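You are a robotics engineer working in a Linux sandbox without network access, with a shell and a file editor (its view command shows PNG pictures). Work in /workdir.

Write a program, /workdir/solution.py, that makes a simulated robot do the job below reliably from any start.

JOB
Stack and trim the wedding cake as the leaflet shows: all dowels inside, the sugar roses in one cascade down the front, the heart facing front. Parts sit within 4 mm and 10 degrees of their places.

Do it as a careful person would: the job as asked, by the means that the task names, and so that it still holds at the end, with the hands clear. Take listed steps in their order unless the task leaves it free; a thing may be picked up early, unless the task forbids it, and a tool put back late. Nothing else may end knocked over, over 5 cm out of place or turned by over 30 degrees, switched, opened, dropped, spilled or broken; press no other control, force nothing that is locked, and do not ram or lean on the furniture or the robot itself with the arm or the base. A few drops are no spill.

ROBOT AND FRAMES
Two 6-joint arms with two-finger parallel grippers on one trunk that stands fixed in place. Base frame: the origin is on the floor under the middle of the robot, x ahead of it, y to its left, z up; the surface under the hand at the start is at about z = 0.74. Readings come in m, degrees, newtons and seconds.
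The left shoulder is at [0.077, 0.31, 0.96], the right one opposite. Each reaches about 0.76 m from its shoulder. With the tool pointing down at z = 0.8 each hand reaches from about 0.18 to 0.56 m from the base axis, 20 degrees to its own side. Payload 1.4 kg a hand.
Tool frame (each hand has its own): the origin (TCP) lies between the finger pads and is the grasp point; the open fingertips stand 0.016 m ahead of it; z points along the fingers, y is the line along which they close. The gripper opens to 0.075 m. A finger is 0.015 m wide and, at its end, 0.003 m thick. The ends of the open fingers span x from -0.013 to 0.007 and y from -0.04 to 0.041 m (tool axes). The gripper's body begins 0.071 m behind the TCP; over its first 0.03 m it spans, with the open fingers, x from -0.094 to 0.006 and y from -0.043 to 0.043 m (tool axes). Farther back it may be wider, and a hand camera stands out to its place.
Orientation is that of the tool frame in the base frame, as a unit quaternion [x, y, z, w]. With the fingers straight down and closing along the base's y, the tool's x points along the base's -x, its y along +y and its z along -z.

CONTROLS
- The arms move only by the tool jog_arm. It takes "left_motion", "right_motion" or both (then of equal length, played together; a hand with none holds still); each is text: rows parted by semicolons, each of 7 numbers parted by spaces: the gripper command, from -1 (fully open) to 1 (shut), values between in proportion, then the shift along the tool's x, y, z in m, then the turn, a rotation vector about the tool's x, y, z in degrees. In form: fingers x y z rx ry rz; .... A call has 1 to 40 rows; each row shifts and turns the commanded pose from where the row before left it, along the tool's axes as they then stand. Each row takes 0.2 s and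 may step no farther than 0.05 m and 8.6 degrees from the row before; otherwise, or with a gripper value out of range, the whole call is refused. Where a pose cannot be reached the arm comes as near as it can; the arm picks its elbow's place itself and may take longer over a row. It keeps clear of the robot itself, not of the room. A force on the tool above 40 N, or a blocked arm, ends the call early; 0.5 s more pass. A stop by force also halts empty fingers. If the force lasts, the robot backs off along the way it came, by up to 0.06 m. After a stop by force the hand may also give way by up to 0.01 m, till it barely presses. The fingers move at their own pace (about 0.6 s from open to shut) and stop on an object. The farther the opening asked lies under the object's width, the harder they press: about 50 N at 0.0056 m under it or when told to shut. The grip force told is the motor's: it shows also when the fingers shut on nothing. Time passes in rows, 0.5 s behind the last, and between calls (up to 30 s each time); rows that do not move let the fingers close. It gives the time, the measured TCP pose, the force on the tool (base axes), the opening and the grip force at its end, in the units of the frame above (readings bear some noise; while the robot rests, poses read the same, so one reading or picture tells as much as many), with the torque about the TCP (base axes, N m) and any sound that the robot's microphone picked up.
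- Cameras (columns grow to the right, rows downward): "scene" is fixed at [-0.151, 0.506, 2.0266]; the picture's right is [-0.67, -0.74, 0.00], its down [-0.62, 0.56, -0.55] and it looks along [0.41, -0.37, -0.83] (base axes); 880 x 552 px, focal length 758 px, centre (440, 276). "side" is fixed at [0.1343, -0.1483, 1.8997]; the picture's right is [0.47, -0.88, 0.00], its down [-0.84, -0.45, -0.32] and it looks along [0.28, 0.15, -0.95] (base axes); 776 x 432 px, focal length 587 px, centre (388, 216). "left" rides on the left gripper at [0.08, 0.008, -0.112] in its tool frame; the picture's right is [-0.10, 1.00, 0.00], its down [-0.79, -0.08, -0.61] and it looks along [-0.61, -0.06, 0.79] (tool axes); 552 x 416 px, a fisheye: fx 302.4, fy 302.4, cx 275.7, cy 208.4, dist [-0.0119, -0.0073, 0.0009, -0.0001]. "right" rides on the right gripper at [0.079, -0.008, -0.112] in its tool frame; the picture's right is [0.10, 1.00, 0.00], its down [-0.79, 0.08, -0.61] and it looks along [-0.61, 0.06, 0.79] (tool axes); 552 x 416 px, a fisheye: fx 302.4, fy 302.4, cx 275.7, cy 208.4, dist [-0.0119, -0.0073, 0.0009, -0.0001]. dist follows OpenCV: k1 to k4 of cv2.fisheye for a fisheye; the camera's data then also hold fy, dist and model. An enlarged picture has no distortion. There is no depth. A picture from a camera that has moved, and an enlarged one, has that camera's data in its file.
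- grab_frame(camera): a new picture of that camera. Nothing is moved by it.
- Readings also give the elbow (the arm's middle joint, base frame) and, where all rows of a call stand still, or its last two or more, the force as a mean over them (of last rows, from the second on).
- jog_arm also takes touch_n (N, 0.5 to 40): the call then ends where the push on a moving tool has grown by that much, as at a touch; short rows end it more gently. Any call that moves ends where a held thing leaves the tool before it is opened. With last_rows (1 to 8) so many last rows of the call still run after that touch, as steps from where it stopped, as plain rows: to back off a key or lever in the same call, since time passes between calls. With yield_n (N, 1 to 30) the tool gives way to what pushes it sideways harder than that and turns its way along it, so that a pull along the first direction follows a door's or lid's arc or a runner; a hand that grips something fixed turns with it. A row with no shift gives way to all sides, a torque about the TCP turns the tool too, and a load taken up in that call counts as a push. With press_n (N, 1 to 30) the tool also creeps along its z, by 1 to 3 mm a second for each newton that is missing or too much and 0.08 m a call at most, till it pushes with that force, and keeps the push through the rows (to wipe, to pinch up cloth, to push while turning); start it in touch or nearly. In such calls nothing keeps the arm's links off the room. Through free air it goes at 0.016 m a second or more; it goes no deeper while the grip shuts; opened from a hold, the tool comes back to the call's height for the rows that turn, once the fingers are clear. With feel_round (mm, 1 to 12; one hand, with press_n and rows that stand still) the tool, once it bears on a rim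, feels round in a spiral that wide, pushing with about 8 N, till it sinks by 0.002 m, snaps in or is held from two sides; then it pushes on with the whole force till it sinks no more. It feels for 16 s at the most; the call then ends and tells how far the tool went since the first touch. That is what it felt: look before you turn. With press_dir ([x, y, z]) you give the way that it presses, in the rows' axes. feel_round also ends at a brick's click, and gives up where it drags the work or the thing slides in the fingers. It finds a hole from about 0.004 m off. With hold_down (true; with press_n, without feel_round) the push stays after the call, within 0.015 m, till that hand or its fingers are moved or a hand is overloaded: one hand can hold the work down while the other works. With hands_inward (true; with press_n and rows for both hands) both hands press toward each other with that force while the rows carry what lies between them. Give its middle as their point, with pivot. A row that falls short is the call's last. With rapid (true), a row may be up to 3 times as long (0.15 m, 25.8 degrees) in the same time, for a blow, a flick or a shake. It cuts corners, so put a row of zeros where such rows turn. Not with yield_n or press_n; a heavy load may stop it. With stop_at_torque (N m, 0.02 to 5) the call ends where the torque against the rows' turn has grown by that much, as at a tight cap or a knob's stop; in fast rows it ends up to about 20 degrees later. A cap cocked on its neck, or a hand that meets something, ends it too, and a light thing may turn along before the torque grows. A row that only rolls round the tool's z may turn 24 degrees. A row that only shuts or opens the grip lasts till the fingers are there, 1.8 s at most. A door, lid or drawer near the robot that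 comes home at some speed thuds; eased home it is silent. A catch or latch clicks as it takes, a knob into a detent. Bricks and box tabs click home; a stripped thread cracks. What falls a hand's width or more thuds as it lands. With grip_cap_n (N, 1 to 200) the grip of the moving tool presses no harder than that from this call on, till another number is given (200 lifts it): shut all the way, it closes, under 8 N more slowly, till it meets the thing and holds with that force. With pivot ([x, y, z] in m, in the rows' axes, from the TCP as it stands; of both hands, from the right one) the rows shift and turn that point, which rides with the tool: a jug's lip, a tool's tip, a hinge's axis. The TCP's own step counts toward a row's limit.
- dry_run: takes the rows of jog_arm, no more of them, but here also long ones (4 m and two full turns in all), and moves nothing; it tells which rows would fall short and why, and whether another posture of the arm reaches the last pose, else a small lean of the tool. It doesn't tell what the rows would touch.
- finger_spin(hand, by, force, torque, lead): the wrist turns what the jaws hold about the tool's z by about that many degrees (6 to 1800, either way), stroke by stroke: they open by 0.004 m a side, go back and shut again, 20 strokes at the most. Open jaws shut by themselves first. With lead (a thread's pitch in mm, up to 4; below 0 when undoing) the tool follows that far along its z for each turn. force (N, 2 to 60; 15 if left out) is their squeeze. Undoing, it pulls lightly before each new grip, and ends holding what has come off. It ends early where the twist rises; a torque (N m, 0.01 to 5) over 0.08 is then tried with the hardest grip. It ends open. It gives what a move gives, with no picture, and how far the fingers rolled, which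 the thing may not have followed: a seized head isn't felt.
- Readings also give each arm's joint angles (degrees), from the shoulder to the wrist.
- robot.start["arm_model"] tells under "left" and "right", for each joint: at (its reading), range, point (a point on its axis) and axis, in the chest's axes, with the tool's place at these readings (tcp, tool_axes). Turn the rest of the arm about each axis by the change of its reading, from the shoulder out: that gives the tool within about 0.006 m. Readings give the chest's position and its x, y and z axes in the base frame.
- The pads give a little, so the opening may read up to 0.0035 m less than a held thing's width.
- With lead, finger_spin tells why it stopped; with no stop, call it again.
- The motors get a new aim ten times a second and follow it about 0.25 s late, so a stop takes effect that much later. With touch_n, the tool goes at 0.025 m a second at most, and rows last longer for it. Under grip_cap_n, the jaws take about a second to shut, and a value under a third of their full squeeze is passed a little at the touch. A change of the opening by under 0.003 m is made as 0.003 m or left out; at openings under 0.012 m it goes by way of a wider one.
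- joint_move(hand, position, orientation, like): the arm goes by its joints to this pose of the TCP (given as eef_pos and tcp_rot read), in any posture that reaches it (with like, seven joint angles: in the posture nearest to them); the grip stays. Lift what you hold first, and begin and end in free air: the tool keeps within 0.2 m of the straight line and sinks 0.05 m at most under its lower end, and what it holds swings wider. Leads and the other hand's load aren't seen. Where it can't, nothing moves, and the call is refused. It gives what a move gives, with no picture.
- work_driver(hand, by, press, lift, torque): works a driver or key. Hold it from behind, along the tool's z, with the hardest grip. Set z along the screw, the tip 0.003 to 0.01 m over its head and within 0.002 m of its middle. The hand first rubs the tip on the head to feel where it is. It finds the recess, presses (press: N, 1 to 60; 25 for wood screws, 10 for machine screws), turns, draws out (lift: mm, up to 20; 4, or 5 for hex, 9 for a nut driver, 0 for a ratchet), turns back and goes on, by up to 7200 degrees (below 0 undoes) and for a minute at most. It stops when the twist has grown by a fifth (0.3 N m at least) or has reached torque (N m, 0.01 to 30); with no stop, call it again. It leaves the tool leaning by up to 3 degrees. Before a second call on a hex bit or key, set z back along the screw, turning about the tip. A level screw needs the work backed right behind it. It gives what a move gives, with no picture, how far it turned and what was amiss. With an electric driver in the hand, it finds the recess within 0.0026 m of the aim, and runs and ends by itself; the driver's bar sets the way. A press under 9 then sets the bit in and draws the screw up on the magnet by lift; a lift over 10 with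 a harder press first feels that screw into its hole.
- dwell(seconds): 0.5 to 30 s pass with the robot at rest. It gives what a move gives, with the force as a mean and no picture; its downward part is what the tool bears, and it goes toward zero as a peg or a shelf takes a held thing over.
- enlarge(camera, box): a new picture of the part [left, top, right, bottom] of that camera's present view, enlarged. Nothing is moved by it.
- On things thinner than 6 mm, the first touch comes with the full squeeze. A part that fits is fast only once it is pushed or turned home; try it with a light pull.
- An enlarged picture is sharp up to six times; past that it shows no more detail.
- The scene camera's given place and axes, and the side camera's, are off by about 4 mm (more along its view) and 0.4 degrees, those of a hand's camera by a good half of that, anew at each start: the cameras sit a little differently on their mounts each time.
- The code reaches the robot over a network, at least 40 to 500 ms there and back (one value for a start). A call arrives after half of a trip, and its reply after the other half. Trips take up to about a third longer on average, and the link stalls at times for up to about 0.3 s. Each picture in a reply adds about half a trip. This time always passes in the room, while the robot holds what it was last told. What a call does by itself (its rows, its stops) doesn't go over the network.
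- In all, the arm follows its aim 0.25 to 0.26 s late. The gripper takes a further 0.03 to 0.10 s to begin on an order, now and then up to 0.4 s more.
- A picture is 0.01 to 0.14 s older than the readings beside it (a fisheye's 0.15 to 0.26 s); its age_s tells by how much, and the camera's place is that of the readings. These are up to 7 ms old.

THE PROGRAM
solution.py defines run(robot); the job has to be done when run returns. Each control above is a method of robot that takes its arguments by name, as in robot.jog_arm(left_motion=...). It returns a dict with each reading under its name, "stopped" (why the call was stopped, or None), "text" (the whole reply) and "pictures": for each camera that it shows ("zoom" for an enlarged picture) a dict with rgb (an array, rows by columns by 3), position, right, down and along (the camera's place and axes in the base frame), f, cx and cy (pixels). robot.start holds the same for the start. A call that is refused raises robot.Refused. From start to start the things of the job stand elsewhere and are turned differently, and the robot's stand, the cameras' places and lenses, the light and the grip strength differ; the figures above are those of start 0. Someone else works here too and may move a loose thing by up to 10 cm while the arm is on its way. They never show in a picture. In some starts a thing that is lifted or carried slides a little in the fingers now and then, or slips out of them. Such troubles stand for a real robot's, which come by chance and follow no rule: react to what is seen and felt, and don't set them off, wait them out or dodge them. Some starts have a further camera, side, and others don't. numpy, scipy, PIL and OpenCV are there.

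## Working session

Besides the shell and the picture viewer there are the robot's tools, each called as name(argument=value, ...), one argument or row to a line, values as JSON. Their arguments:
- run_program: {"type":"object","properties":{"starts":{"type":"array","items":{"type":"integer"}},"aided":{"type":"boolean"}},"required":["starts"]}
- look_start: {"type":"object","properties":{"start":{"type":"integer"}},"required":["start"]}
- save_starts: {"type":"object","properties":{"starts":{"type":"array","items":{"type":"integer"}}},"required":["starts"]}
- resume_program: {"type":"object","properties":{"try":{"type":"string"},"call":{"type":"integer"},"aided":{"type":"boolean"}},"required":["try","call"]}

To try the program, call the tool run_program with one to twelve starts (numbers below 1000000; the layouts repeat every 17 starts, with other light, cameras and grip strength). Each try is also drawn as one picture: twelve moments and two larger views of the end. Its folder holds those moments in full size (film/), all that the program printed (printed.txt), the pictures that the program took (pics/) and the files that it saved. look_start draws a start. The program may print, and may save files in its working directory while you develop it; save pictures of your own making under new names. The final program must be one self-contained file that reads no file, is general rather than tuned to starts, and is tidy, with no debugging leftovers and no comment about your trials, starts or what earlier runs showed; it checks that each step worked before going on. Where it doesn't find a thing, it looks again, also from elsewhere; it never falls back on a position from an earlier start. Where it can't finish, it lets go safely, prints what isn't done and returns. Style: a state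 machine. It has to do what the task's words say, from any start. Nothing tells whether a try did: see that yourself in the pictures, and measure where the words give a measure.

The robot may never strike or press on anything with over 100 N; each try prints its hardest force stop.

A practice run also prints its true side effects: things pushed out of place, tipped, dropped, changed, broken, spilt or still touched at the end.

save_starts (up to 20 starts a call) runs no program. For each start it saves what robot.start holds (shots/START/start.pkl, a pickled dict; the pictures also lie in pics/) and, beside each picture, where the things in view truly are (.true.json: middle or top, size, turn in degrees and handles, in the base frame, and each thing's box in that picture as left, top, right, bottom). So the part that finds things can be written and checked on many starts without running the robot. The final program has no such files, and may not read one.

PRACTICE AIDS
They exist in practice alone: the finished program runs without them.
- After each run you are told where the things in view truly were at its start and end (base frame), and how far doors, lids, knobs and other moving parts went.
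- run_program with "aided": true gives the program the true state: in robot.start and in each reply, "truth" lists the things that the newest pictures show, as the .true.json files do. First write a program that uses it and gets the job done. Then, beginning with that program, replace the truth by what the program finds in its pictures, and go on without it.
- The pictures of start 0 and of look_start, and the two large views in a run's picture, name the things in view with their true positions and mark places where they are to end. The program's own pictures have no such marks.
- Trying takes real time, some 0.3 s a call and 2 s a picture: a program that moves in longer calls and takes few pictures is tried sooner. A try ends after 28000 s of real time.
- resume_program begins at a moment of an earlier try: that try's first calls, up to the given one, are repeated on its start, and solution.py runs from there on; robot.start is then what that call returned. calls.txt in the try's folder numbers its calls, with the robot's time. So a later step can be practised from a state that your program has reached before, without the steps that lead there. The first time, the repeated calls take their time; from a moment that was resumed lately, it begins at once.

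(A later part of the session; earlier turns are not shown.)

```bash
cd /workdir && cat src/e_fit.py src/f_find.py src/g_arm.py
```

```text
# ----------------------------------------------------------------------------------------------
# Fitting a model to the edges in a picture
# ----------------------------------------------------------------------------------------------
def nearest_edges(view, points, directions, reach):
    """For each point: its pixel, the edge's normal, the way to the best edge across it, and that edge's strength."""
    pixels = view.project(points)
    tangent = unit(view.project(points + 1e-4 * directions) - pixels)
    normal = tangent[:, ::-1] * [1, -1]
    steps = np.arange(-reach - 2, reach + 3)
    line = pixels[:, None] + steps[:, None] * normal[:, None]
    profile = sum(view.sample(view.colours, line + side * tangent[:, None]) for side in (-1.5, 0, 1.5)) / 3
    change = length(profile[:, 2:] - profile[:, :-2])
    before, here, after = change[:, :-2], change[:, 1:-1], change[:, 2:]
    strength = here / (profile[:, 2:-2].mean(-1) + 60)
    score = np.minimum(strength, 0.15 + 0.2 * strength) * np.exp(-(steps[2:-2] / reach) ** 2)
    score *= (here >= after) & (here > before)
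    best = np.arange(len(points)), score.argmax(1)
    bend = np.minimum(before[best] - 2 * here[best] + after[best], -1e-9)
    offset = steps[2:-2][best[1]] + np.clip(0.5 * (before[best] - after[best]) / bend, -0.5, 0.5)
    usable = (score[best] > 0) & view.shows(pixels) & view.shows(pixels + offset[:, None] * normal)
    return pixels, normal, offset, usable * ramp(strength[best], 0.02, 0.08)


def fit(view, model, guess, spread, reach, give=1e-6):
    """Moves the model from the guess till its edges lie on the picture's.

    spread: how far the guess may be off, as three shifts and three turns (base axes).
    reach: how far from the model's edges the picture is searched at first, in metres.
    give: by what share the model may be squashed along its y.
    Returns the pose, and the share of the visible edges that the picture confirms.
    """
    placed, gone, prior = guess, np.zeros(7), np.diag(np.array([*spread, give], float) ** -2)
    scale = view.f / length(view.eye - guess[:3, 3])
    widest = np.clip(reach * scale, 3, 60)
    for window in [*np.geomspace(widest, 3, 1 + int(2.5 * np.log(widest / 3))).round().astype(int), 3]:
        local, directions, weights = model.edges(carry(inverse(placed), view.eye), 5 / scale)
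        shown = view.shows(view.project(carry(placed, local))) if len(local) else np.zeros(0, bool)
        if shown.sum() < 10:
            return guess, 0.0
        points, directions, weights = carry(placed, local[shown]), directions[shown] @ placed[:3, :3].T, weights[shown]
        pixels, normal, offset, strength = nearest_edges(view, points, directions, window)
        slide = np.stack([((view.project(points + 1e-5 * axis) - pixels) * normal).sum(1) for axis in np.eye(3)], 1) / 1e-5
        rates = np.c_[slide, np.radians(np.cross(points - placed[:3, 3], slide)), slide @ placed[:3, 1] * local[shown, 1]]
        step = np.zeros(7)
        for width in np.geomspace(window, max(0.7, window / 5), 6):
            trust = 0.25 * weights * strength / (width + (offset - rates @ step) ** 2 / width) ** 2
            step = np.linalg.solve(rates.T @ (rates * trust[:, None]) + prior, rates.T @ (trust * offset) - prior @ gone)
        placed = pose(placed[:3, 3] + step[:3], turned(step[3:6]) @ placed[:3, :3]) @ squashed(1 + step[6])
        gone += step
    confirmed = (strength > 0.15) & (abs(offset - rates @ step) < max(1.0, 0.0003 * scale))
    return placed, weights @ confirmed / (weights.sum() + 3)


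def likely_shifts(view, model, guess, limits, step):
    """Shifts within the limits that bring the model's edges near the picture's, with their scores, the best first."""
    local, directions, weights = model.edges(carry(inverse(guess), view.eye), max(0.002, model.bulk() / 25))
    points, directions = carry(guess, local), directions @ guess[:3, :3].T
    shown = np.flatnonzero(view.shows(view.project(points))) if len(points) else []
    if len(shown) < 10:
        return []
    shown = shown[::1 + len(shown) // 120]
    points, directions, weights = points[shown], directions[shown], weights[shown]
    across = 0.7 * step * unit(np.cross(directions, points - view.eye))
    aside = view.project(points + across) - view.project(points)
    shifts = np.array(list(itertools.product(*(step * np.arange(-count, count + 1) for count in (np.array(limits) / step).round()))))
    pixels = view.project(points + shifts[:, None])
    left, right = view.sample(view.colours, pixels + aside), view.sample(view.colours, pixels - aside)
    strength = ramp(length(left - right) / ((left + right).mean(-1) / 2 + 60), 0.03, 0.3) * view.shows(pixels)
    scores, found = strength @ weights / weights.sum(), []
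    while len(found) < 3 and scores.max() > 0:
        best = scores.argmax()
        found.append((scores[best], shifts[best]))
        scores[length(shifts - shifts[best]) < 2.1 * step] = 0
    return found


def seek(view, model, guesses, spread, tries=4):
    """Like fit, but for several guesses that may each be off by twice the spread."""
    limits = 2 * np.array(spread[:3])
    step = min(limits.max() / 5, model.bulk() / 12)
    limits = np.minimum(limits, 7 * step)
    starts = [(score, pose(shift) @ guess) for guess in guesses for score, shift in likely_shifts(view, model, guess, limits, step)]
    best = guesses[0], 0.0
    for _, start in sorted(starts, key=lambda start: -start[0])[:tries]:
        best = max(best, fit(view, model, start, spread, 1.6 * step), key=lambda trial: trial[1])
        if best[1] > 0.9:
            break
    return best


# ----------------------------------------------------------------------------------------------
# Finding a standing thing in a picture
# ----------------------------------------------------------------------------------------------
def likely_poses(view, thing, centre, span, count):
    """Poses on the table at which the thing's footprint is filled with its colour and the ground around it is not."""
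    cell = 0.004
    steps = np.arange(-span, span, cell)
    ground = np.stack(np.meshgrid(centre[0] + steps, centre[1] + steps, [TABLE + thing.rise], indexing="ij"), -1)[:, :, 0]
    levels = [ground + rim[0, 2] * UP for rim in thing.footprint]
    shown = np.all([view.shows(view.project(level)) for level in levels], 0).astype(float)
    filled = shown * np.min([view.likeness(thing.colour, level) for level in levels], 0)
    covered = (filled + shown * (1 - np.max([view.likeness("blue", level) for level in levels], 0))) / 2
    rim = thing.footprint[0]
    half = int(length(rim[:, :2]).max() / cell) + 6
    yaws = np.arange(0, 180, 10) if thing.holes == [] and thing.period == 360 else np.zeros(1)
    scores = []
    for yaw in yaws:
        inner = np.zeros((2 * half + 1,) * 2, np.uint8)
        corners = carry(upright((0, 0, 0), yaw), rim)[:, 1::-1] / cell + half
        cv2.fillPoly(inner, [corners.round().astype(np.int32)], 1)
        outer = cv2.dilate(inner, np.ones((9, 9))) - cv2.dilate(inner, np.ones((3, 3)))
        means = []
        for zone, image in ((inner, filled), (outer, covered)):
            total, area = (cv2.filter2D(layer, -1, zone.astype(float), borderType=cv2.BORDER_CONSTANT) for layer in (image, shown))
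            means.append(total / np.maximum(area, 0.6 * zone.sum()))
        scores.append(means[0] - means[1])
    best, poses = np.max(scores, 0), []
    while len(poses) < count and best.max() > 0.25:
        at = np.unravel_index(best.argmax(), best.shape)
        poses.append(upright(ground[at], yaws[np.argmax([score[at] for score in scores])]))
        best[length(ground - ground[at]) < 0.04] = 0
    return poses


def turn_by_holes(view, tier, placed):
    """The turn about its own axis that brings a tier's holes onto dark spots."""
    turns = np.arange(0, 360, 2.0)
    pixels = view.project(np.array([carry(placed @ upright((0, 0, 0), turn), tier.holes) for turn in turns]))
    bright = view.tones(pixels)[0]
    darkness = (ramp(np.median(bright) - bright, 0.03, 0.35) * view.shows(pixels)).sum(1)
    return turns[np.argmax(darkness + 0.5 * (np.roll(darkness, 1) + np.roll(darkness, -1)))]


def best_pose(view, thing, guess, slack):
    """The pose near a guess that the picture confirms best, and how well.

    slack: how far the camera may be from where it is thought to be (metres, degrees).
    """
    model, spread = thing.whole(), (0.012, 0.012, slack[0], slack[1], slack[1], 10)
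    if thing.colour != "cream":
        turns = (0, 180) if thing.period == 360 else range(0, thing.period, 15)
        return seek(view, model, [guess @ upright((0, 0, 0), turn) for turn in turns], spread, 6)
    guess = seek(view, Model(model.solids), [guess], spread)[0]
    turns = [turn_by_holes(view, thing, guess)] if thing.holes else range(0, thing.period, 30)
    return max((fit(view, model, guess @ upright((0, 0, 0), turn), spread, 0.005) for turn in turns), key=lambda trial: trial[1])


def find_leaflet(view, leaflet, cake):
    """The leaflet stands behind the cake and faces the robot."""
    trials = [fit(view, leaflet.model, upright([cake[0] + back, cake[1] + aside, TABLE], yaw), (0.03, 0.03, 0.003, 0.3, 0.3, 10), 0.03)
              for back in (0.18, 0.22, 0.26) for aside in (-0.12, -0.06, 0, 0.06, 0.12) for yaw in (-8, 8)]
    return max(trials, key=lambda trial: trial[1])


# ----------------------------------------------------------------------------------------------
# The arms: kinematics, the shape of the hand, cameras and motion
# ----------------------------------------------------------------------------------------------
SHOULDER_OUT, UPPER_ARM, FOREARM, WRIST = 0.02, 0.26404, 0.25225, 0.0738
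WRIST_TO_TCP = np.array([0.044, 0.0, 0.1664])
JOINT_LOW = np.array([-145, -86, 8, -73, -86, -116])
JOINT_HIGH = np.array([145, 116, 159, 100, 86, 116])
JOINT_GIVE = np.array([0.7, 0.7, 0.7, 3.0, 3.0, 3.0])    # degrees per newton metre
SWING_BACKLASH = 0.11
WIDE_OPEN = 0.075


class Trouble(Exception):
    """A step did not work."""


def hand_pose(position, heading, lean):
    """Fingers that point down, leaning forward along the heading, and close along a level line."""
    return upright(position, heading) @ pose(axes=turned([0, 180 - lean, 0]))


def heading_and_lean(tool):
    heading = np.degrees(np.arctan2(-tool[0, 1], tool[1, 1]))
    return heading, np.degrees(np.arctan2(tool[:3, 2] @ polar(1, heading), -tool[2, 2]))


def joints_of(root, tools):
    """Swing, lift, elbow bend, wrist pitch, wrist yaw and roll for one or many tool poses."""
    across, along = tools[..., :3, 0], tools[..., :3, 2]
    wrist = tools[..., :3, 3] - tools[..., :3, :3] @ WRIST_TO_TCP - root
    swing = np.arctan2(wrist[..., 1], wrist[..., 0])
    out = polar(1, np.degrees(swing))
    yaw = np.arcsin((along * np.cross(UP, out)).sum(-1))
    slope = np.arctan2((along * out).sum(-1), along[..., 2]) % (2 * np.pi)
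    level = np.cos(slope)[..., None] * out - np.sin(slope)[..., None] * UP
    roll = np.arctan2((across * np.cross(along, level)).sum(-1), (across * level).sum(-1))
    ahead = length(wrist[..., :2]) - SHOULDER_OUT - WRIST * np.sin(slope)
    above = wrist[..., 2] - WRIST * np.cos(slope)
    bend = np.arccos(np.clip((ahead ** 2 + above ** 2 - UPPER_ARM ** 2 - FOREARM ** 2) / (2 * UPPER_ARM * FOREARM), -1, 1))
    lift = np.arctan2(ahead, above) - np.arctan2(FOREARM * np.sin(bend), UPPER_ARM + FOREARM * np.cos(bend))
    return np.degrees(np.stack([swing, lift, bend, slope - lift - bend, yaw, roll], -1))


def tool_of(root, joints):
    swing, lift, bend, pitch, yaw, roll = joints
    tool = upright(root, swing) @ pose([SHOULDER_OUT, 0, 0])
    for angle, link in ((lift, UPPER_ARM), (bend, FOREARM), (pitch, WRIST)):
        tool = tool @ pose(axes=turned([0, angle, 0])) @ pose(link * UP)
    return tool @ pose(axes=turned([-yaw, 0, 0]) @ turned(roll * UP)) @ pose(WRIST_TO_TCP)


def sag(root, joints, weight):
    """The angles by which a weight in the fingers pulls the joints back."""
    levers = np.array([tool_of(root, joints + step)[2, 3] for step in np.degrees(1e-4) * np.eye(6)]) - tool_of(root, joints)[2, 3]
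    return JOINT_GIVE * weight * levers / 1e-4


def between(start, end, shift, turn):
    """Poses from after the start up to the end, no farther apart than the given shift and turn."""
    way, twist = end[:3, 3] - start[:3, 3], turn_of(start[:3, :3].T @ end[:3, :3])
    count = int(max(length(way) / shift, length(twist) / turn)) + 1
    return [pose(start[:3, 3] + share * way, start[:3, :3] @ turned(share * twist)) for share in np.arange(1, count + 1) / count]


def gripper_model(opening):
    """The gripper as its own camera sees it."""
    tip = [(5.3, 0.2, 16), (5.3, 3.2, 16), (-6.7, 0.2, 16), (-6.7, 2, 16)]
    waist = [(6, 0.2, -10), (6, 7, -10), (-32, 1.5, -10), (-32, 5, -10)]
    root = [(6, 22.7, -48), (6, 1, -62), (6, 26.5, -62), (-90, 8, -62), (-90, 9, -62)]
    fingers = [Solid((MM * np.array(piece) + [0, opening / 2, 0]) * [1, side, 1])
               for side in (-1, 1) for piece in (tip + waist, waist + root)]
    return Model([*fingers, Solid(boxed([(110, 110, -62), (110, 110, -100)]) - [0.044, 0, 0], 0)])


def gripper_balls(opening):
    """Balls (x, y, z, radius) that stand for the fingers, the gripper's body, its camera and the wrist."""
    finger = MM * np.array([(x, y, z, 0) for z, near, far, thick in
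                            ((16, 6, -6, 3), (5, 6, -16, 5), (-8, 6, -27, 7), (-22, 6, -40, 12), (-36, 6, -53, 18), (-48, 6, -68, 24), (-58, 6, -93, 27))
                            for x, y in ((near, 0), (near, thick), (far, 0), (far, 2 + thick / 3))])
    body = [(x, y, -80, 18) for x in (-78, -44, -10) for y in (-32, 0, 32)]
    body += [(82, 0, -114, 28), (50, 0, -122, 15), (20, 0, -128, 15), (-44, 0, -120, 42), (-44, 0, -170, 48), (-44, 0, -220, 52)]
    return np.vstack([(finger + [0, opening / 2, 0, 0]) * [1, side, 1, 1] for side in (-1, 1)] + [MM * np.array(body)])


class Camera:
    """A camera that is fixed in the room."""

    pose = np.eye(4)
    slack = (0.004, 0.5)

    def __init__(self, robot, name):
        self.robot, self.name = robot, name
        self.lens = View(robot.start["pictures"][name])

    def look(self, at=None, radius=None):
        """A new picture, enlarged around a point if one is given."""
        if at is None:
            view = View(self.robot.grab_frame(camera=self.name)["pictures"][self.name])
        else:
            local, size = carry(inverse(self.pose), at), self.lens.size
            half = np.clip(self.lens.f * radius / length(local - self.lens.eye), 40, size.min() / 2 - 1)
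            middle = np.clip(self.lens.project(local), half, size - half)
            box = [int(edge) for edge in (*(middle - half), *(middle + half))]
            view = View(self.robot.enlarge(camera=self.name, box=box)["pictures"]["zoom"])
        view.eye, view.axes = self.lens.eye, self.lens.axes
        view.move(self.pose)
        return view


class Arm(Camera):
    """An arm with its gripper and camera.

    The readings are off by some degrees and millimetres. What the camera tells about that is kept
    as a correction, so that `pose` and all goals are true poses in the base frame.
    """

    slack = (0.015, 3.0)

    def __init__(self, robot, name):
        super().__init__(robot, name)
        self.root = np.add(robot.start["chest position"], [*robot.start["arm_model"][name]["point"][0][:2], 0])
        self.shift, self.twist = np.zeros(3), np.eye(3)
        self.parts, self.grip, self.load = [], -1.0, 0.0
        self.swing = None
        self.lead = np.outer([-1, 1], [0.3, 1.0, 0.6, 0.5, 0.42, 0.3])
        self.take(robot.start)
        self.command = self.motors
        self.lens.move(inverse(self.reading))

    def take(self, reply):
        axes = Rotation.from_quat(reply[self.name + "_tcp_rot"]).as_matrix()
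        self.motors = pose(reply[self.name + "_eef_pos"], axes)
        swing = joints_of(self.root, self.motors)[0]
        self.swing = swing if self.swing is None else np.clip(self.swing, swing - SWING_BACKLASH, swing + SWING_BACKLASH)
        self.reading = upright(self.root, self.swing - swing) @ pose(-self.root) @ self.motors
        self.opening = reply[self.name + "_grip_width"]

    @property
    def pose(self):
        return pose(self.reading[:3, 3] + self.shift, self.reading[:3, :3] @ self.twist)

    def as_read(self, tool):
        return pose(tool[:3, 3] - self.shift, tool[:3, :3] @ self.twist.T)

    def correct(self, matrix):
        true = matrix @ self.pose
        self.shift, self.twist = true[:3, 3] - self.reading[:3, 3], self.reading[:3, :3].T @ true[:3, :3]

    def calibrate(self):
        """Finds the camera's true place on the hand from the fingers in its picture."""
        view = self.look()
        view.move(inverse(self.pose))
        fingers, quality = fit(view, gripper_model(self.opening), np.eye(4), (0.002,) * 3 + (0.25,) * 3, 0.006)
        if quality > 0.45:
            self.lens.move(inverse(fingers))
        return quality > 0.45

    def gripper(self):
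        return gripper_model(self.opening).moved(self.pose)

    def bulk(self, tool=None):
        """The room that the hand takes up."""
        balls = gripper_balls(self.opening)
        corners = balls[:, None, :3] + balls[:, None, 3:] * unit(np.array(list(itertools.product((-1, 1), repeat=3))))
        return Model([Solid(carry(self.pose if tool is None else tool, corners))])

    def jog(self, commands, **options):
        """Sends the commanded poses as rows. Returns why the call was stopped, if it was."""
        rows = []
        for command in commands:
            for step in between(self.command, command, 0.048, 8.3):
                change = inverse(self.command) @ step
                rows.append(" ".join(f"{value:.6f}" for value in (self.grip, *change[:3, 3], *turn_of(change[:3, :3]))))
                self.command = step
        for first in range(0, len(rows), 40):
            reply = self.robot.jog_arm(**{self.name + "_motion": "; ".join(rows[first:first + 40])}, **options)
            self.take(reply)
            if reply["stopped"] or "commanded pose is now" in reply["text"]:
                self.command = self.motors
                return reply["stopped"] or "fell short"
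        return None

    def go(self, *goals, pace=0.03, free=True):
        """Moves in straight lines through the goals, by at most `pace` metres a row.

        Each joint trails its command by an angle that depends on the load and on the way it turns. The
        commands lead by that angle, which is learnt from the moves that end in free air.
        """
        path = [self.reading]
        for goal in goals:
            path += between(path[-1], self.as_read(goal), pace, 200 * pace)
        angles = joints_of(self.root, np.array(path))
        lead, anchor, way, commands = self.trail(), angles[0], np.zeros(6, int), []
        for before, after in zip(angles, angles[1:]):
            turning = abs(after - anchor) > 0.05
            way, anchor = np.where(turning, np.sign(after - anchor), way).astype(int), np.where(turning, after, anchor)
            lead = np.where(turning, self.lead[(way + 1) // 2, range(6)], np.clip(lead, *self.lead))
            commands += [joints + lead + sag(self.root, joints, self.load) for joints in ([after] if commands else [before, after])]
        stopped = self.jog([tool_of(self.root, np.clip(joints, JOINT_LOW, JOINT_HIGH)) for joints in commands + commands[-1:]])
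        if free and not stopped:
            self.learn(way, abs(angles[-1] - angles[0]).max() > 4)
        return stopped

    def trail(self):
        now = joints_of(self.root, self.reading)
        return joints_of(self.root, self.command) - now - sag(self.root, now, self.load)

    def learn(self, way, far):
        trail = self.trail()
        for joint in np.flatnonzero(way):
            side = (way[joint] + 1) // 2
            error = trail[joint] - self.lead[side, joint]
            self.lead[side, joint] += 0.7 * error
            self.lead[1 - side, joint] += 0.4 * error * far
            play = np.clip(self.lead[1, joint] - self.lead[0, joint], 0.3, 3.5)
            self.lead[1 - side, joint] = self.lead[side, joint] - way[joint] * play

    def open(self, opening):
        self.grip = float(np.clip(1 - 2 * opening / WIDE_OPEN, -1, 1))
        self.jog([self.command])

    def close(self, force):
        self.grip = 1.0
        self.jog([self.command], grip_cap_n=force)

    def wait(self, seconds):
        self.take(self.robot.dwell(seconds=seconds))
```

```bash
cd /workdir && cat src/h_plan.py src/i_see.py
```

```text
# ----------------------------------------------------------------------------------------------
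# Planning: how to hold a part, and which way to go
# ----------------------------------------------------------------------------------------------
def gaps(obstacles, tools, balls):
    """For each tool pose, the least distance of the balls from the obstacles and the table."""
    centres = np.einsum("...ij,nj->...ni", tools[..., :3, :3], balls[:, :3]) + tools[..., None, :3, 3]
    return (np.minimum(obstacles.clearance(centres), centres[..., 2] - TABLE) - balls[:, 3]).min(-1)


def strain(arm, tools):
    """A cost for each tool pose that grows as the joints near their limits; infinite beyond them."""
    joints = joints_of(arm.root, tools)
    room = np.minimum(joints - JOINT_LOW - [0, 0, 5, 0, 0, 0], JOINT_HIGH - joints).min(-1)
    return np.where(room > 3, 4 * ramp(room, 28, 0) ** 2 + (abs(joints[..., 5]) / 100) ** 2, np.inf)


def pose_costs(arm, obstacles, tools, opening):
    """Strain and nearness to the obstacles, for tool poses whose last axis runs along one short move."""
    cost = strain(arm, tools).max(-1)
    possible = np.isfinite(cost)
    gap = gaps(obstacles, tools[possible], gripper_balls(opening)).min(-1, initial=1)
    cost[possible] += np.where(gap > 0.002, 4 * ramp(gap, 0.016, 0) ** 2, np.inf)
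    return cost


Plan = namedtuple("Plan", "cost arm part slot grasp spin")
LEANS = np.arange(16, 73, 4)


def plan_move(world, arm, part, slot):
    """The best way for this arm to hold the part, and the turn about its own axis with which it lands in the slot."""
    hold, obstacles = part.hold, world.obstacles(part)
    headings = np.array(hold.headings)
    grasps = np.array([[hand_pose(polar(-hold.short, heading, hold.height), heading, lean) for heading in headings] for lean in LEANS])
    pick = pose_costs(arm, obstacles, np.stack([raised(part.pose @ grasps, height) for height in (0, 0.03)], -3), hold.opening)
    tools = np.stack([raised(slot.pose @ grasps, height) for height in (slot.let_go, slot.depth, slot.depth + 0.01)], -3)
    place = pose_costs(arm, obstacles, tools, hold.width + 0.01)
    if slot.let_go:
        mouth = slot.pose[:3, 3] + slot.depth * UP
        eyes = tools[:, :, 1, :3, :3] @ arm.lens.eye + tools[:, :, 1, :3, 3]
        sight = mouth + unit(eyes - mouth)[..., None, :] * np.arange(0.024, 0.09, 0.005)[:, None]
        place += 3 * ramp(obstacles.clearance(sight).min(-1), 0.005, 0)
    spins = headings - headings[:, None]
    total = pick[:, :, None] + place[:, None] + (((LEANS - hold.lean) / 18) ** 2)[:, None, None]
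    total = np.where(spins % part.period == 0, total, np.inf)
    lean, start, end = np.unravel_index(total.argmin(), total.shape)
    return Plan(total.min(), arm, part, slot, grasps[lean, start], spins[start, end])


def best_move(world, arms, parts, slot):
    return min((plan_move(world, arm, part, slot) for arm in arms for part in parts), key=lambda plan: plan.cost)


def free_spots(world, part):
    """Upright poses on the table for the part, place by place, beginning where it is."""
    obstacles = world.obstacles(part)
    grid = np.array([(x, y, TABLE + 0.015) for x in np.arange(0.26, 0.55, 0.07) for y in np.arange(-0.42, 0.43, 0.07)])
    grid = grid[obstacles.clearance(grid, 0.2) > length(part.footprint[0][:, :2]).max() + 0.045]
    for x, y, _ in [part.place, *grid[np.argsort(length(grid - part.place))]]:
        yield [Slot(part.name, None, upright([x, y, TABLE + part.rise], yaw)) for yaw in range(0, part.period, 15)]


def plan_detour(world, arms, part, slot, stops, limit):
    """The first leg of a way by a stop from which the part can be taken up better, or None.

    stops: groups of slots, the most welcome first. The search ends when a way costs less than half the limit.
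    """
    home, best = (part.offset, part.carrier), None
    for extra, group in enumerate(stops):
        for stop in group:
            part.put(stop.seat, stop.host)
            onward = best_move(world, arms, [part], slot).cost + 0.03 * extra
            part.put(*home)
            if onward < limit:
                first = best_move(world, arms, [part], stop)
                if onward + first.cost < limit:
                    best, limit = first, onward + first.cost
        if best is not None and limit < 1 + 0.2 * extra:
            break
    return best


def plan_watch(world, arm, slot, holder, tool):
    """A pose from which this arm's camera sees the slot's peg from the side while the other hand works there."""
    peg = slot.host.place + 0.02 * UP
    obstacles = world.obstacles() + holder.bulk(tool) + holder.bulk(raised(tool, 0.04))
    options = np.array(list(itertools.product(ANY_HEADING, (0.3, 0.33, 0.36), (35, 45, 55))))
    tools = []
    for heading, distance, lean in options:
        tool_at_origin = hand_pose((0, 0, 0), heading, lean)
        eye = peg + polar(-distance, heading, distance * np.tan(np.radians(68 - lean)))
        tools.append(pose(eye - carry(tool_at_origin, arm.lens.eye)) @ tool_at_origin)
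    tools = np.array(tools)
    headings, distances, leans = options.T
    aside = abs(wrap(headings - heading_and_lean(tool)[0]))
    cost = strain(arm, tools) + ((aside - 90) / 30) ** 2 + 10 * (distances - 0.3) + ((leans - 45) / 15) ** 2
    cost += 20 * ramp(gaps(obstacles, tools, gripper_balls(WIDE_OPEN)), 0.045, 0.01)
    return tools[cost.argmin()], cost.min()


def within_reach(arm, tool):
    """The tool pose, drawn in toward the shoulder as far as the arm needs."""
    inward = unit((arm.root - tool[:3, 3]) * [1, 1, 0])
    options = np.array([pose(distance * inward) @ tool for distance in np.arange(0, 0.25, 0.01)])
    return options[np.argmax(joints_of(arm.root, options)[:, 2] > 38)]


def plan_retreat(arm, obstacles):
    """A short straight way out from between the things, within the plane of the fingers."""
    heading = heading_and_lean(arm.pose)[0]
    ways = [polar(-np.cos(slope), heading, np.sin(slope)) for slope in np.radians([60, 90, 35, 10])]
    tools = np.array([[pose(distance * way) @ arm.pose for distance in (0.02, 0.04, 0.06)] for way in ways])
    cost = np.minimum(strain(arm, tools).max(1), 20) + 5 * ramp(gaps(obstacles, tools, gripper_balls(arm.opening)), 0.02, -0.005).sum(1)
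    return tools[cost.argmin(), -1]


def plan_route(arm, goal, obstacles, lowest=0.0):
    """Via poses that bring the hand and what it holds to the goal with the most room for the least detour."""
    start = arm.pose
    balls = gripper_balls(arm.opening)
    for part in arm.parts:
        corners = np.vstack([solid.points[::1 + len(solid.points) // 24] for solid in part.whole().moved(part.offset).solids])
        balls = np.vstack([balls, np.c_[corners, np.zeros(len(corners))]])
    ends = gaps(obstacles, np.array([start, goal]), balls)
    angles = np.array([heading_and_lean(start), heading_and_lean(goal)])
    routes = [[goal]] if abs(angles[1, 0] - angles[0, 0]) < 90 and not lowest else []
    for height in max(start[2, 3], goal[2, 3], lowest) + np.array([0, 0.03, 0.06, 0.1, 0.14, 0.19, 0.25]):
        for bulge in (0, 0.08):
            vias = []
            for share in np.linspace(0, 1, 5):
                place = start[:3, 3] + share * (goal[:3, 3] - start[:3, 3])
                place = [place[0] - bulge * (0 < share < 1), place[1], height]
                vias.append(within_reach(arm, hand_pose(place, *(angles[0] + share * (angles[1] - angles[0])))))
            routes.append([*vias, goal])

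    def cost(route):
        path = np.array([step for a, b in zip([start, *route], route) for step in between(a, b, 0.015, 5)])
        away = [length(path[:, :3, 3] - end[:3, 3]) for end in (start, goal)]
        wanted = np.minimum(0.04, np.minimum(ends[0] + 0.4 * away[0], ends[1] + 0.4 * away[1]) - 0.002)
        joints = joints_of(arm.root, path)
        beyond = np.maximum(JOINT_LOW + 3 - joints, joints - JOINT_HIGH + 3).clip(0).max()
        lack = (wanted - gaps(obstacles, path, balls)).clip(0).max()
        return 60 * lack + 0.1 * beyond + length(np.diff(path[:, :3, 3], axis=0)).sum()

    return min(routes, key=cost)


# ----------------------------------------------------------------------------------------------
# Keeping track of the things
# ----------------------------------------------------------------------------------------------
class Watch:
    """Updates the world, and the arms' corrections, from pictures."""

    def __init__(self, world, fixed, arms):
        self.world, self.fixed, self.arms = world, fixed, arms

    def screened(self, camera, view, thing):
        """The view without the parts in which the hand, its load or a nearer thing may hide the thing."""
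        distance = np.inf if thing.offset is None else length((thing.base.place - view.eye)[:2])
        models = [other.placed() for other in self.world.standing(thing.base)
                  if length((other.place - view.eye)[:2]) < distance and other is not self.world.leaflet]
        return view.behind(models + [model for arm in self.arms for model in (arm.gripper(), *(part.placed() for part in arm.parts))])

    def search(self, camera, view, thing, centre, span):
        """Looks for the thing around a point. Returns whether it was found."""
        for guess in likely_poses(self.screened(camera, view, thing), thing, centre, span, 3):
            bulk = thing.whole().bulk()
            small = bulk * view.f / length(guess[:3, 3] - view.eye) < 70
            closer = camera.look(carry(guess, thing.model.solids[0].middle), 1.5 * bulk) if small else view
            placed, quality = best_pose(self.screened(camera, closer, thing), thing, guess, camera.slack)
            if quality > thing.sure and tilt_of(placed) < 3 * camera.slack[1] + 1:
                self.accept(camera, closer, thing, placed)
                return True
        return False

    def accept(self, camera, view, thing, placed):
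        """Things stand upright on the table: any tilt or wrong height in what a hand's camera sees is the arm's."""
        eye = carry(camera.pose, camera.lens.eye)
        axis = np.cross(placed[:3, 2], UP)
        level = pose(eye) @ pose(axes=turned(unit(axis) * tilt_of(placed))) @ pose(-eye)
        level = raised(level, TABLE + thing.rise - (level @ placed)[2, 3])
        seen = level @ placed
        if camera in self.arms:
            camera.correct(level)
        if thing.offset is not None:
            turn = yaw_of(seen) - yaw_of(thing.pose)
            seen = seen @ upright((0, 0, 0), wrap(turn, thing.period) - turn)
            usual = length(seen[:3, 3] - thing.place) < 0.035 and abs(wrap(turn)) < 8
            if thing is self.world.large and camera in self.arms and usual:
                camera.correct(thing.pose @ inverse(seen))
                return
        thing.put(upright(seen[:3, 3], yaw_of(seen)))
        if thing is self.world.block:
            view = copy.copy(view)
            view.move(level)
            self.sort_roses(view)

    def survey(self, things):
        """Looks for the things with every camera. Returns those that none of them finds."""
        missing = list(things)
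        for thing in missing:
            thing.put(None)
        for camera in [*self.fixed, *self.arms]:
            view = camera.look() if missing else None
            for thing in list(missing):
                before = camera.pose
                if self.search(camera, view, thing, (0.5, 0.0), 0.68):
                    view.move(camera.pose @ inverse(before))
                    missing.remove(thing)
        return missing

    def place_leaflet(self):
        """Where no camera shows the leaflet, it counts as standing close behind the cake."""
        cake = self.world.large.place
        placed, quality = max((find_leaflet(camera.look(), self.world.leaflet, cake) for camera in self.fixed), key=lambda trial: trial[1])
        self.world.leaflet.put(placed if quality > 0.75 else upright([cake[0] + 0.18, cake[1], TABLE]))

    def locate(self, arm, thing):
        """Looks for a standing thing from where the hand is. Returns whether it was found."""
        view = arm.look()
        placed, quality = seek(self.screened(arm, view, thing), thing.whole(), [thing.pose], (0.015,) * 3 + (3,) * 3)
        if quality < thing.sure:
            return self.search(arm, view, thing, thing.place, 0.16)
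        self.accept(arm, view, thing, placed)
        return True

    def register(self, arm, thing, at=None, radius=None):
        """Corrects the arm's pose by a thing that it has located before. Returns the view, or None if the thing isn't there."""
        view = arm.look(at, radius)
        spread = (0.004,) * 3 + (1.0,) * 3 if at is None else (0.002,) * 3 + (0.3,) * 3
        placed, quality = fit(self.screened(arm, view, thing), thing.whole(), thing.pose, spread, 0.005)
        if quality < 0.75 * thing.sure:
            return None
        correction = thing.pose @ inverse(placed)
        arm.correct(correction)
        view.move(correction)
        return view

    @staticmethod
    def see_held(arm, view, part, reach=0.003):
        """Updates how the part sits in the fingers, which squash a soft one. Returns how well the picture confirms that."""
        view = view.behind([arm.gripper()], 0.0005)
        view.move(inverse(arm.pose))
        spread = np.array([0.0015, 0.0005, 0.0015, 1, 3, 1]) * reach / 0.003
        change, quality = fit(view, part.model.moved(part.offset), squashed(part.squash), spread, reach, 0.04 if part.weight else 1e-6)
        if quality > 0.5:
            part.squash = length(change[:3, 1])
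            part.put(change @ squashed(1 / part.squash) @ part.offset, arm)
        return quality

    def see_load(self, watcher, holder, part, host, reach):
        """Corrects the holder's pose by how the watcher sees its load over the host. Returns how well the picture confirms that."""
        view = self.register(watcher, host, host.place + 0.03 * UP, host.model.bulk())
        if view is None:
            return 0.0
        view = view.behind([arm.gripper() for arm in self.arms])
        tool, quality = fit(view, part.model.moved(part.offset), holder.pose @ squashed(part.squash), (reach,) * 3 + (2,) * 3, reach, 0.01)
        if quality > 0.5:
            holder.correct(tool @ squashed(1 / length(tool[:3, 1])) @ inverse(holder.pose))
        return quality

    def sort_roses(self, view):
        """Names the roses in the flower block by their colour; the two that look most so are pink."""
        roses = self.world.roses
        for rose in set(roses) & set(self.world.block.parts):
            spots = carry(rose.pose, lathe([(3, 40), (6, 39)], sides=6))
            rose.pinkness += np.mean((view.likeness("pink", spots) - view.likeness("blue", spots)) * view.shows(view.project(spots)))
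        for rank, rose in enumerate(sorted(roses, key=lambda rose: -rose.pinkness)):
            rose.name = "pink rose" if rank < 2 else "blue rose"
```

```bash
cd /workdir && cat src/j_work.py tools/dev.py tools/ov.py
```

```text
# ----------------------------------------------------------------------------------------------
# The work
# ----------------------------------------------------------------------------------------------
class Job:
    """A state machine: each state is a method that does one step and returns the next state."""

    def __init__(self, robot):
        self.world = World()
        self.arms = [Arm(robot, "left"), Arm(robot, "right")]
        fixed = [Camera(robot, name) for name in ("scene", "side") if name in robot.start["pictures"]]
        self.watch = Watch(self.world, fixed, self.arms)
        self.todo = self.world.leaflet_steps()
        self.arm = self.part = self.slot = self.grasp = self.spin = None

    def run(self, state):
        while state is not None:
            state = state()

    def other(self, arm):
        return self.arms[1 - self.arms.index(arm)]

    def obstacles(self, arm):
        other = self.other(arm)
        return sum((part.placed() for part in other.parts), self.world.obstacles() + other.bulk())

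    def travel(self, arm, goal, pace=0.035, lowest=0.0):
        arm.go(*plan_route(arm, goal, self.obstacles(arm), lowest), pace=pace)

    def rest(self, arm, lowest=0.0):
        side = np.sign(arm.root[1])
        goal = hand_pose([0.27, 0.44 * side, 1.04], -25 * side, 15)
        if length(goal[:3, 3] - arm.pose[:3, 3]) > 0.02:
            self.travel(arm, goal, lowest=lowest)

    def survey(self):
        world = self.world
        for arm in self.arms:
            arm.calibrate()
        missing = self.watch.survey([world.large, world.medium, world.small, world.rack, world.block, world.heart])
        for arm in self.arms:
            self.rest(arm, 1.02)
        missing = self.watch.survey(missing)
        self.watch.place_leaflet()
        note('missing', [m.name for m in missing], world.leaflet.place * 1000, [r.name for r in world.roses])
        return self.choose

    def choose(self):
        if not self.todo:
            return self.finish
        world, slot = self.world, self.todo[0]
        plan = best_move(world, self.arms, world.spare(slot.kind), slot)
        if plan.cost > 3 and "dowel" not in slot.kind:
            alike = [later for later in self.todo[1:] if (later.kind, later.host) == (slot.kind, slot.host)]
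            stops = [alike] if slot.let_go else free_spots(world, plan.part)
            plan = plan_detour(world, self.arms, plan.part, slot, stops, min(plan.cost - 1.5, 20)) or plan
        cost, self.arm, self.part, self.slot, self.grasp, self.spin = plan
        note('plan', self.slot.kind, self.slot is slot, self.arm.name, '%.1f' % cost, np.array(heading_and_lean(self.part.pose @ self.grasp)), self.spin)
        return self.approach

    def approach(self):
        arm, part = self.arm, self.part
        self.rest(self.other(arm))
        expected = part.pose
        above = part.height - part.rise - part.hold.height + 0.045
        self.travel(arm, within_reach(arm, raised(part.pose @ self.grasp, above)))
        if not self.watch.locate(arm, part.base):
            raise Trouble("lost")
        if length(part.place - expected[:3, 3]) > 0.025 or abs(wrap(yaw_of(part.pose) - yaw_of(expected))) > 12:
            return self.choose
        return self.grip

    def grip(self):
        arm, part = self.arm, self.part
        goal = part.pose @ self.grasp
        arm.open(part.hold.opening)
        self.travel(arm, raised(goal, 0.025), 0.02)
        self.watch.register(arm, part.base)
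        for height in (0.007, 0, 0, 0, 0, 0):
            arm.go(raised(goal, height), pace=0.01)
            self.watch.register(arm, part.base)
            miss = (inverse(goal) @ arm.pose)[:3, 3]
            note('grasp miss', miss * 1000)
            if np.all(abs(miss) < [0.002, 0.0013, 0.002]):
                break
        arm.close(part.hold.force)
        if part.weight:
            arm.wait(2)
            note('w', arm.opening * 1000)
        offset = inverse(arm.pose) @ part.pose
        offset[1, 3] -= (offset @ self.grasp)[1, 3]
        part.put(offset, arm)
        arm.load, part.squash = part.weight, 0.825 if part.weight else 1.0
        arm.go(raised(arm.pose, 0.012 if self.slot.host is None else 0.03), pace=0.01, free=False)
        self.watch.see_held(arm, self.look_at_part(), part, 0.005)
        return self.set_down if self.slot.host is None else self.carry

    def look_at_part(self):
        part = self.part
        return self.arm.look() if part.weight else self.arm.look(part.foot + 0.4 * part.height * UP, 0.7 * part.height)

    def tool_over(self, height):
        """The tool pose that holds the part so high over its seat."""
        return raised(self.slot.pose @ upright((0, 0, 0), self.spin), height) @ inverse(self.part.offset)

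    def set_down(self):
        arm = self.arm
        if length(self.slot.pose[:3, 3] - self.part.place) > 0.03:
            self.travel(arm, self.tool_over(0.02))
        else:
            arm.go(*[raised(self.part.pose, 0) @ upright((0, 0, 0), turn) @ inverse(self.part.offset) for turn in
                     np.linspace(0, heading_and_lean(self.tool_over(0))[0] - heading_and_lean(arm.pose)[0], 4)[1:-1]], self.tool_over(0.012))
        arm.load = 0.0
        arm.go(self.tool_over(-0.002), pace=0.005, free=False)
        return self.release

    def carry(self):
        arm, part, slot = self.arm, self.part, self.slot
        self.travel(arm, within_reach(arm, self.tool_over(slot.depth + 0.025)))
        if part.weight:
            watcher = self.other(arm)
            watcher.open(WIDE_OPEN)
            self.travel(watcher, plan_watch(self.world, watcher, slot, arm, self.tool_over(slot.depth))[0])
            if not self.watch.locate(watcher, slot.host.base):
                raise Trouble("lost")
            self.watch.see_held(arm, arm.look(), part)
            self.watch.see_load(watcher, arm, part, slot.host, 0.012)
        elif not self.watch.locate(arm, slot.host.base):
            raise Trouble("lost")
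        return self.align

    def miss(self):
        """Looks how far the part's foot is from the slot's mouth."""
        arm, part, slot = self.arm, self.part, self.slot
        if part.weight:
            self.watch.see_load(self.other(arm), arm, part, slot.host, 0.005)
        else:
            view = self.watch.register(arm, slot.host, part.foot + 0.25 * part.height * UP, max(0.7 * part.height, 0.05))
            self.watch.see_held(arm, view, part)
        miss = part.foot - carry(slot.pose, (slot.depth - part.rise) * UP)
        note('miss', miss * 1000, 'tilt %.1f yaw %.1f' % (tilt_of(part.pose), wrap(yaw_of(part.pose) - yaw_of(slot.pose) - self.spin)))
        return miss

    def steer(self, height, **options):
        """Brings the part's foot so high over the slot's mouth; a small turn is not worth the play that it stirs up."""
        goal = self.tool_over(self.slot.depth + height)
        if length(turn_of(goal[:3, :3].T @ self.arm.pose[:3, :3])) < 1.3:
            goal = pose(carry(goal @ self.part.offset, -self.part.rise * UP) - self.part.foot) @ self.arm.pose
        self.arm.go(goal, **options)

    def align(self):
        arm, part, slot = self.arm, self.part, self.slot
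        if part.weight: raise Trouble('dev stop')
        self.steer(0.012, pace=0.012)
        if not part.weight:
            self.watch.register(arm, slot.host.base)
        miss = self.miss()
        for attempt in range(4):
            for tries in range(8):
                self.steer(0.004, pace=0.006)
                miss = self.miss()
                if length(miss[:2]) < 0.0008 + 0.00015 * tries + 0.0005 * bool(part.weight) and miss[2] < 0.007:
                    break
            self.steer(-0.008, pace=0.004, free=False)
            if self.miss()[2] < -0.004:
                return self.seat
            self.steer(0.008, pace=0.006, free=False)
            self.miss()
        raise Trouble("no way in")

    def seat(self):
        self.arm.load = 0.0
        self.steer(self.slot.let_go - self.slot.depth, pace=0.005, free=False)
        self.miss()
        return self.release

    def release(self):
        arm, part, slot = self.arm, self.part, self.slot
        arm.open(max(part.hold.width + 0.009, 0.03) if slot.let_go else part.hold.opening)
        part.put(slot.seat, slot.host)
        part.squash = 1.0
        arm.go(plan_retreat(arm, self.obstacles(arm)), pace=0.015)
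        if slot.host is None:
            self.watch.locate(arm, part)
        else:
            self.watch.register(arm, slot.host.base)
            self.watch.register(arm, slot.host, carry(slot.pose, slot.depth * UP), 0.06)
        if slot is self.todo[0]:
            self.todo.pop(0)
        return self.choose

    def finish(self):
        for arm in self.arms:
            self.rest(arm)


def run(robot):
    job = Job(robot)
    job.run(job.survey)
# ---- development logging (not part of the final program)
import os, pickle, time as _time
np.set_printoptions(precision=1, suppress=True, linewidth=220)
_LOG=open('log.txt','w'); _ST={'t':0,'n':0,'pic':0,'robot':None}; _MOVES=[]
def note(*a): print('[%3d %5.0f]'%(_ST['n'],_ST['t']),*a,file=_LOG,flush=True)
class _Robot:
    def __init__(s,r): s._r=r; s.start=r.start; s.Refused=r.Refused
    def __getattr__(s,k):
        f=getattr(s._r,k)
        def g(**kw):
            o=f(**kw); _ST['n']+=1; _ST['t']=o.get('time',_ST['t'])
            if o.get('stopped'): note('STOP',o['stopped'][:110])
            for w in ('thud','click','crack'):
                if w in o.get('text',''): note('SOUND',[l for l in o['text'].split('\n') if w in l])
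            if 'truth' in o: _ST['truth']=o['truth']
            if k in('jog_arm','dwell'): _ST['last']=o
            return o
        return g
_fit=fit; _FITS={}
def fit(view,model,guess,spread,reach,*give):
    T,q=_fit(view,model,guess,spread,reach,*give)
    eye=carry(inverse(T),view.eye); X=model.edges(eye,5*length(eye)/view.f)[0]
    if len(X):
        u=view.project(carry(T,X)); _FITS.setdefault(_ST['n'],[]).append((q,u[view.shows(u)].astype(np.float16)))
    _ST['fit']=(q,(T[:3,3]-guess[:3,3])*1000,turn_of(unit(T[:3,:3].T).T@unit(guess[:3,:3].T))); return T,q
def _wrap(cls,name,fmt,static=False):
    f=getattr(cls,name)
    def g(*a,**k):
        r=f(*a,**k); m=fmt(r,*a,**k)
        if m is not None: note(name,*m)
        return r
    setattr(cls,name,staticmethod(g) if static else g)
_F=lambda:('q %.2f'%_ST['fit'][0],_ST['fit'][1],_ST['fit'][2])
_wrap(Watch,'locate',lambda r,s,a,t:(a.name,t.name,r,*_F(),'at',t.place*1000,'%.1f'%yaw_of(t.pose),'corr',a.shift*1000,turn_of(a.twist)))
_wrap(Watch,'search',lambda r,s,c,v,t,*a:(c.name,t.name,(t.place*1000,round(yaw_of(t.pose))) if r else None,'q %.2f'%_ST.get('fit',[0])[0]))
_wrap(Watch,'register',lambda r,s,a,t,at=None,*k:(a.name,t.name,'wide' if at is None else 'zoom','FAIL' if r is None else '',*_F()))
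_wrap(Watch,'see_held',lambda r,a,v,p,*k,**kw:(p.name,*_F(),'sq %.3f'%p.squash),True)
_wrap(Watch,'see_load',lambda r,s,w,h,p,*k:(p.name,*_F(),'corr',h.shift*1000,turn_of(h.twist)))
_wrap(Arm,'close',lambda r,a,f:(a.name,'w %.1f'%(a.opening*1000),_ST['last'][a.name+'_finger_force']))
_go=Arm.go
def _g(a,*goals,**k):
    q0=joints_of(a.root,a.reading); r=_go(a,*goals,**k); e=inverse(goals[-1])@a.pose
    _MOVES.append((a.name,_ST['n'],q0,joints_of(a.root,a.as_read(goals[-1])),joints_of(a.root,a.command),joints_of(a.root,a.reading),[p.name for p in a.parts],k.get('free',True),r,a.load,a.root))
    note('  go',a.name,len(goals),goals[-1][:3,3]*1000,np.array(heading_and_lean(goals[-1])),'err',(a.pose[:3,3]-goals[-1][:3,3])*1000,'%.1f'%length(turn_of(e[:3,:3])),'w %.1f'%(a.opening*1000),*(['F',np.array(_ST['last'][a.name+'_force'])] if not k.get('free',True) else [])); return r
Arm.go=_g
import sys,types,glob
_M=types.ModuleType('sol'); sys.modules['sol']=_M
for _c in (View,Solid,Model,Thing,Slot,World,Camera,Arm,Watch,Job,Hold,Plan): _c.__module__='sol'; setattr(_M,_c.__name__,_c)
View.__getstate__=lambda s:{**s.__dict__,'colours':None,'hidden':None}
View.__copy__=lambda s:(lambda v:(v.__dict__.update(s.__dict__),v)[1])(View.__new__(View))
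class _P(pickle.Pickler):
    def persistent_id(s,o): return 'robot' if isinstance(o,_Robot) else None
class _U(pickle.Unpickler):
    def persistent_load(s,i): return _ST['robot']
os.makedirs('ck',exist_ok=True)
def _state(name):
    f=getattr(Job,name)
    def g(job,*a):
        note('=====',name)
        with open('ck/%d.pkl'%_ST['n'],'wb') as o: _P(o).dump((name,job))
        return f(job,*a)
    g.__name__=name; setattr(Job,name,g)
for _n in 'survey choose approach grip set_down carry align enter seat release check press recover finish give_up put_back pick_up'.split():
    if hasattr(Job,_n): _state(_n)
def restore(path):
    name,job=_U(open(path,'rb')).load(); W=World(); _ST['n']=int(os.path.basename(path)[:-4])
    for old,new in zip(job.world.things,W.things):
        for k,v in new.__dict__.items():
            if k not in('carrier','offset','parts','name','pinkness','squash') or not hasattr(old,k): setattr(old,k,v)
    steps=job.world.leaflet_steps()[-len(job.todo):] if job.todo else []
    for old,new in zip(job.todo,steps): old.__dict__.update(new.__dict__)
    return name,job
_run=run
def run(robot):
    t0=_time.process_time(); R=_ST['robot']=_Robot(robot)
    try:
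        if robot.start.get('time',0)>1:
            name,job=restore(open('/workdir/resume.txt').read().strip()); open('offset.txt','w').write(str(_ST['n']))
            if 'experiment' in globals(): experiment(job,R)
            else: job.run(getattr(job,name))
        else: _run(R)
    finally:
        note('cpu %.0f'%(_time.process_time()-t0)); pickle.dump(_FITS,open('fits.pkl','wb')); pickle.dump(_MOVES,open('moves.pkl','wb'))
"""ov.py run cols size n1 n2 a-b ... : pictures (by call number) with the fitted edges drawn"""
import sys,pickle,glob,cv2,numpy as np
sys.path.insert(0,'/workdir/tools'); from mont import mont
def pic_files(run):
    calls=[int(l.split()[0]) for l in open(run+'/calls.txt') if 'grab_frame' in l or 'enlarge' in l]
    files=[f for f in sorted(glob.glob(run+'/pics/*.png'),key=lambda f:int(f.split('/')[-1].split('_')[0])) if not f.split('/')[-1].startswith('000')]
    return dict(zip(calls[::-1],files[::-1]))
if __name__=='__main__':
    run=glob.glob('/workdir/runs/'+sys.argv[1])[0]; F=pickle.load(open(run+'/fits.pkl','rb')); ims=[]; S=int(sys.argv[3]); P=pic_files(run); ns=[]
    for a in sys.argv[4:]: ns+=range(int(a.split('-')[0]),int(a.split('-')[-1])+1)
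    for n in ns:
        if n not in P: continue
        im=cv2.imread(P[n]); k=S/max(im.shape[1],im.shape[0]*4/3); im=cv2.resize(im,None,fx=k,fy=k,interpolation=cv2.INTER_AREA if k<1 else cv2.INTER_CUBIC); L=F.get(n,[])
        if len(L)>3: L=[max(L,key=lambda x:x[0])]
        for (q,u),c in zip(L,[(0,0,255),(0,200,0),(255,0,255)]):
            for p in u.astype(float): cv2.circle(im,tuple(np.round(((p+.5)*k-.5)*16).astype(int)),9,c,-1,cv2.LINE_AA,4)
        cv2.putText(im,'%d '%n+' '.join('%.2f'%q for q,_ in L),(4,14),0,0.5,(0,255,255),1); ims.append(im)
    cv2.imwrite('/workdir/my/m1.png',mont(ims[:16],int(sys.argv[2])))
```

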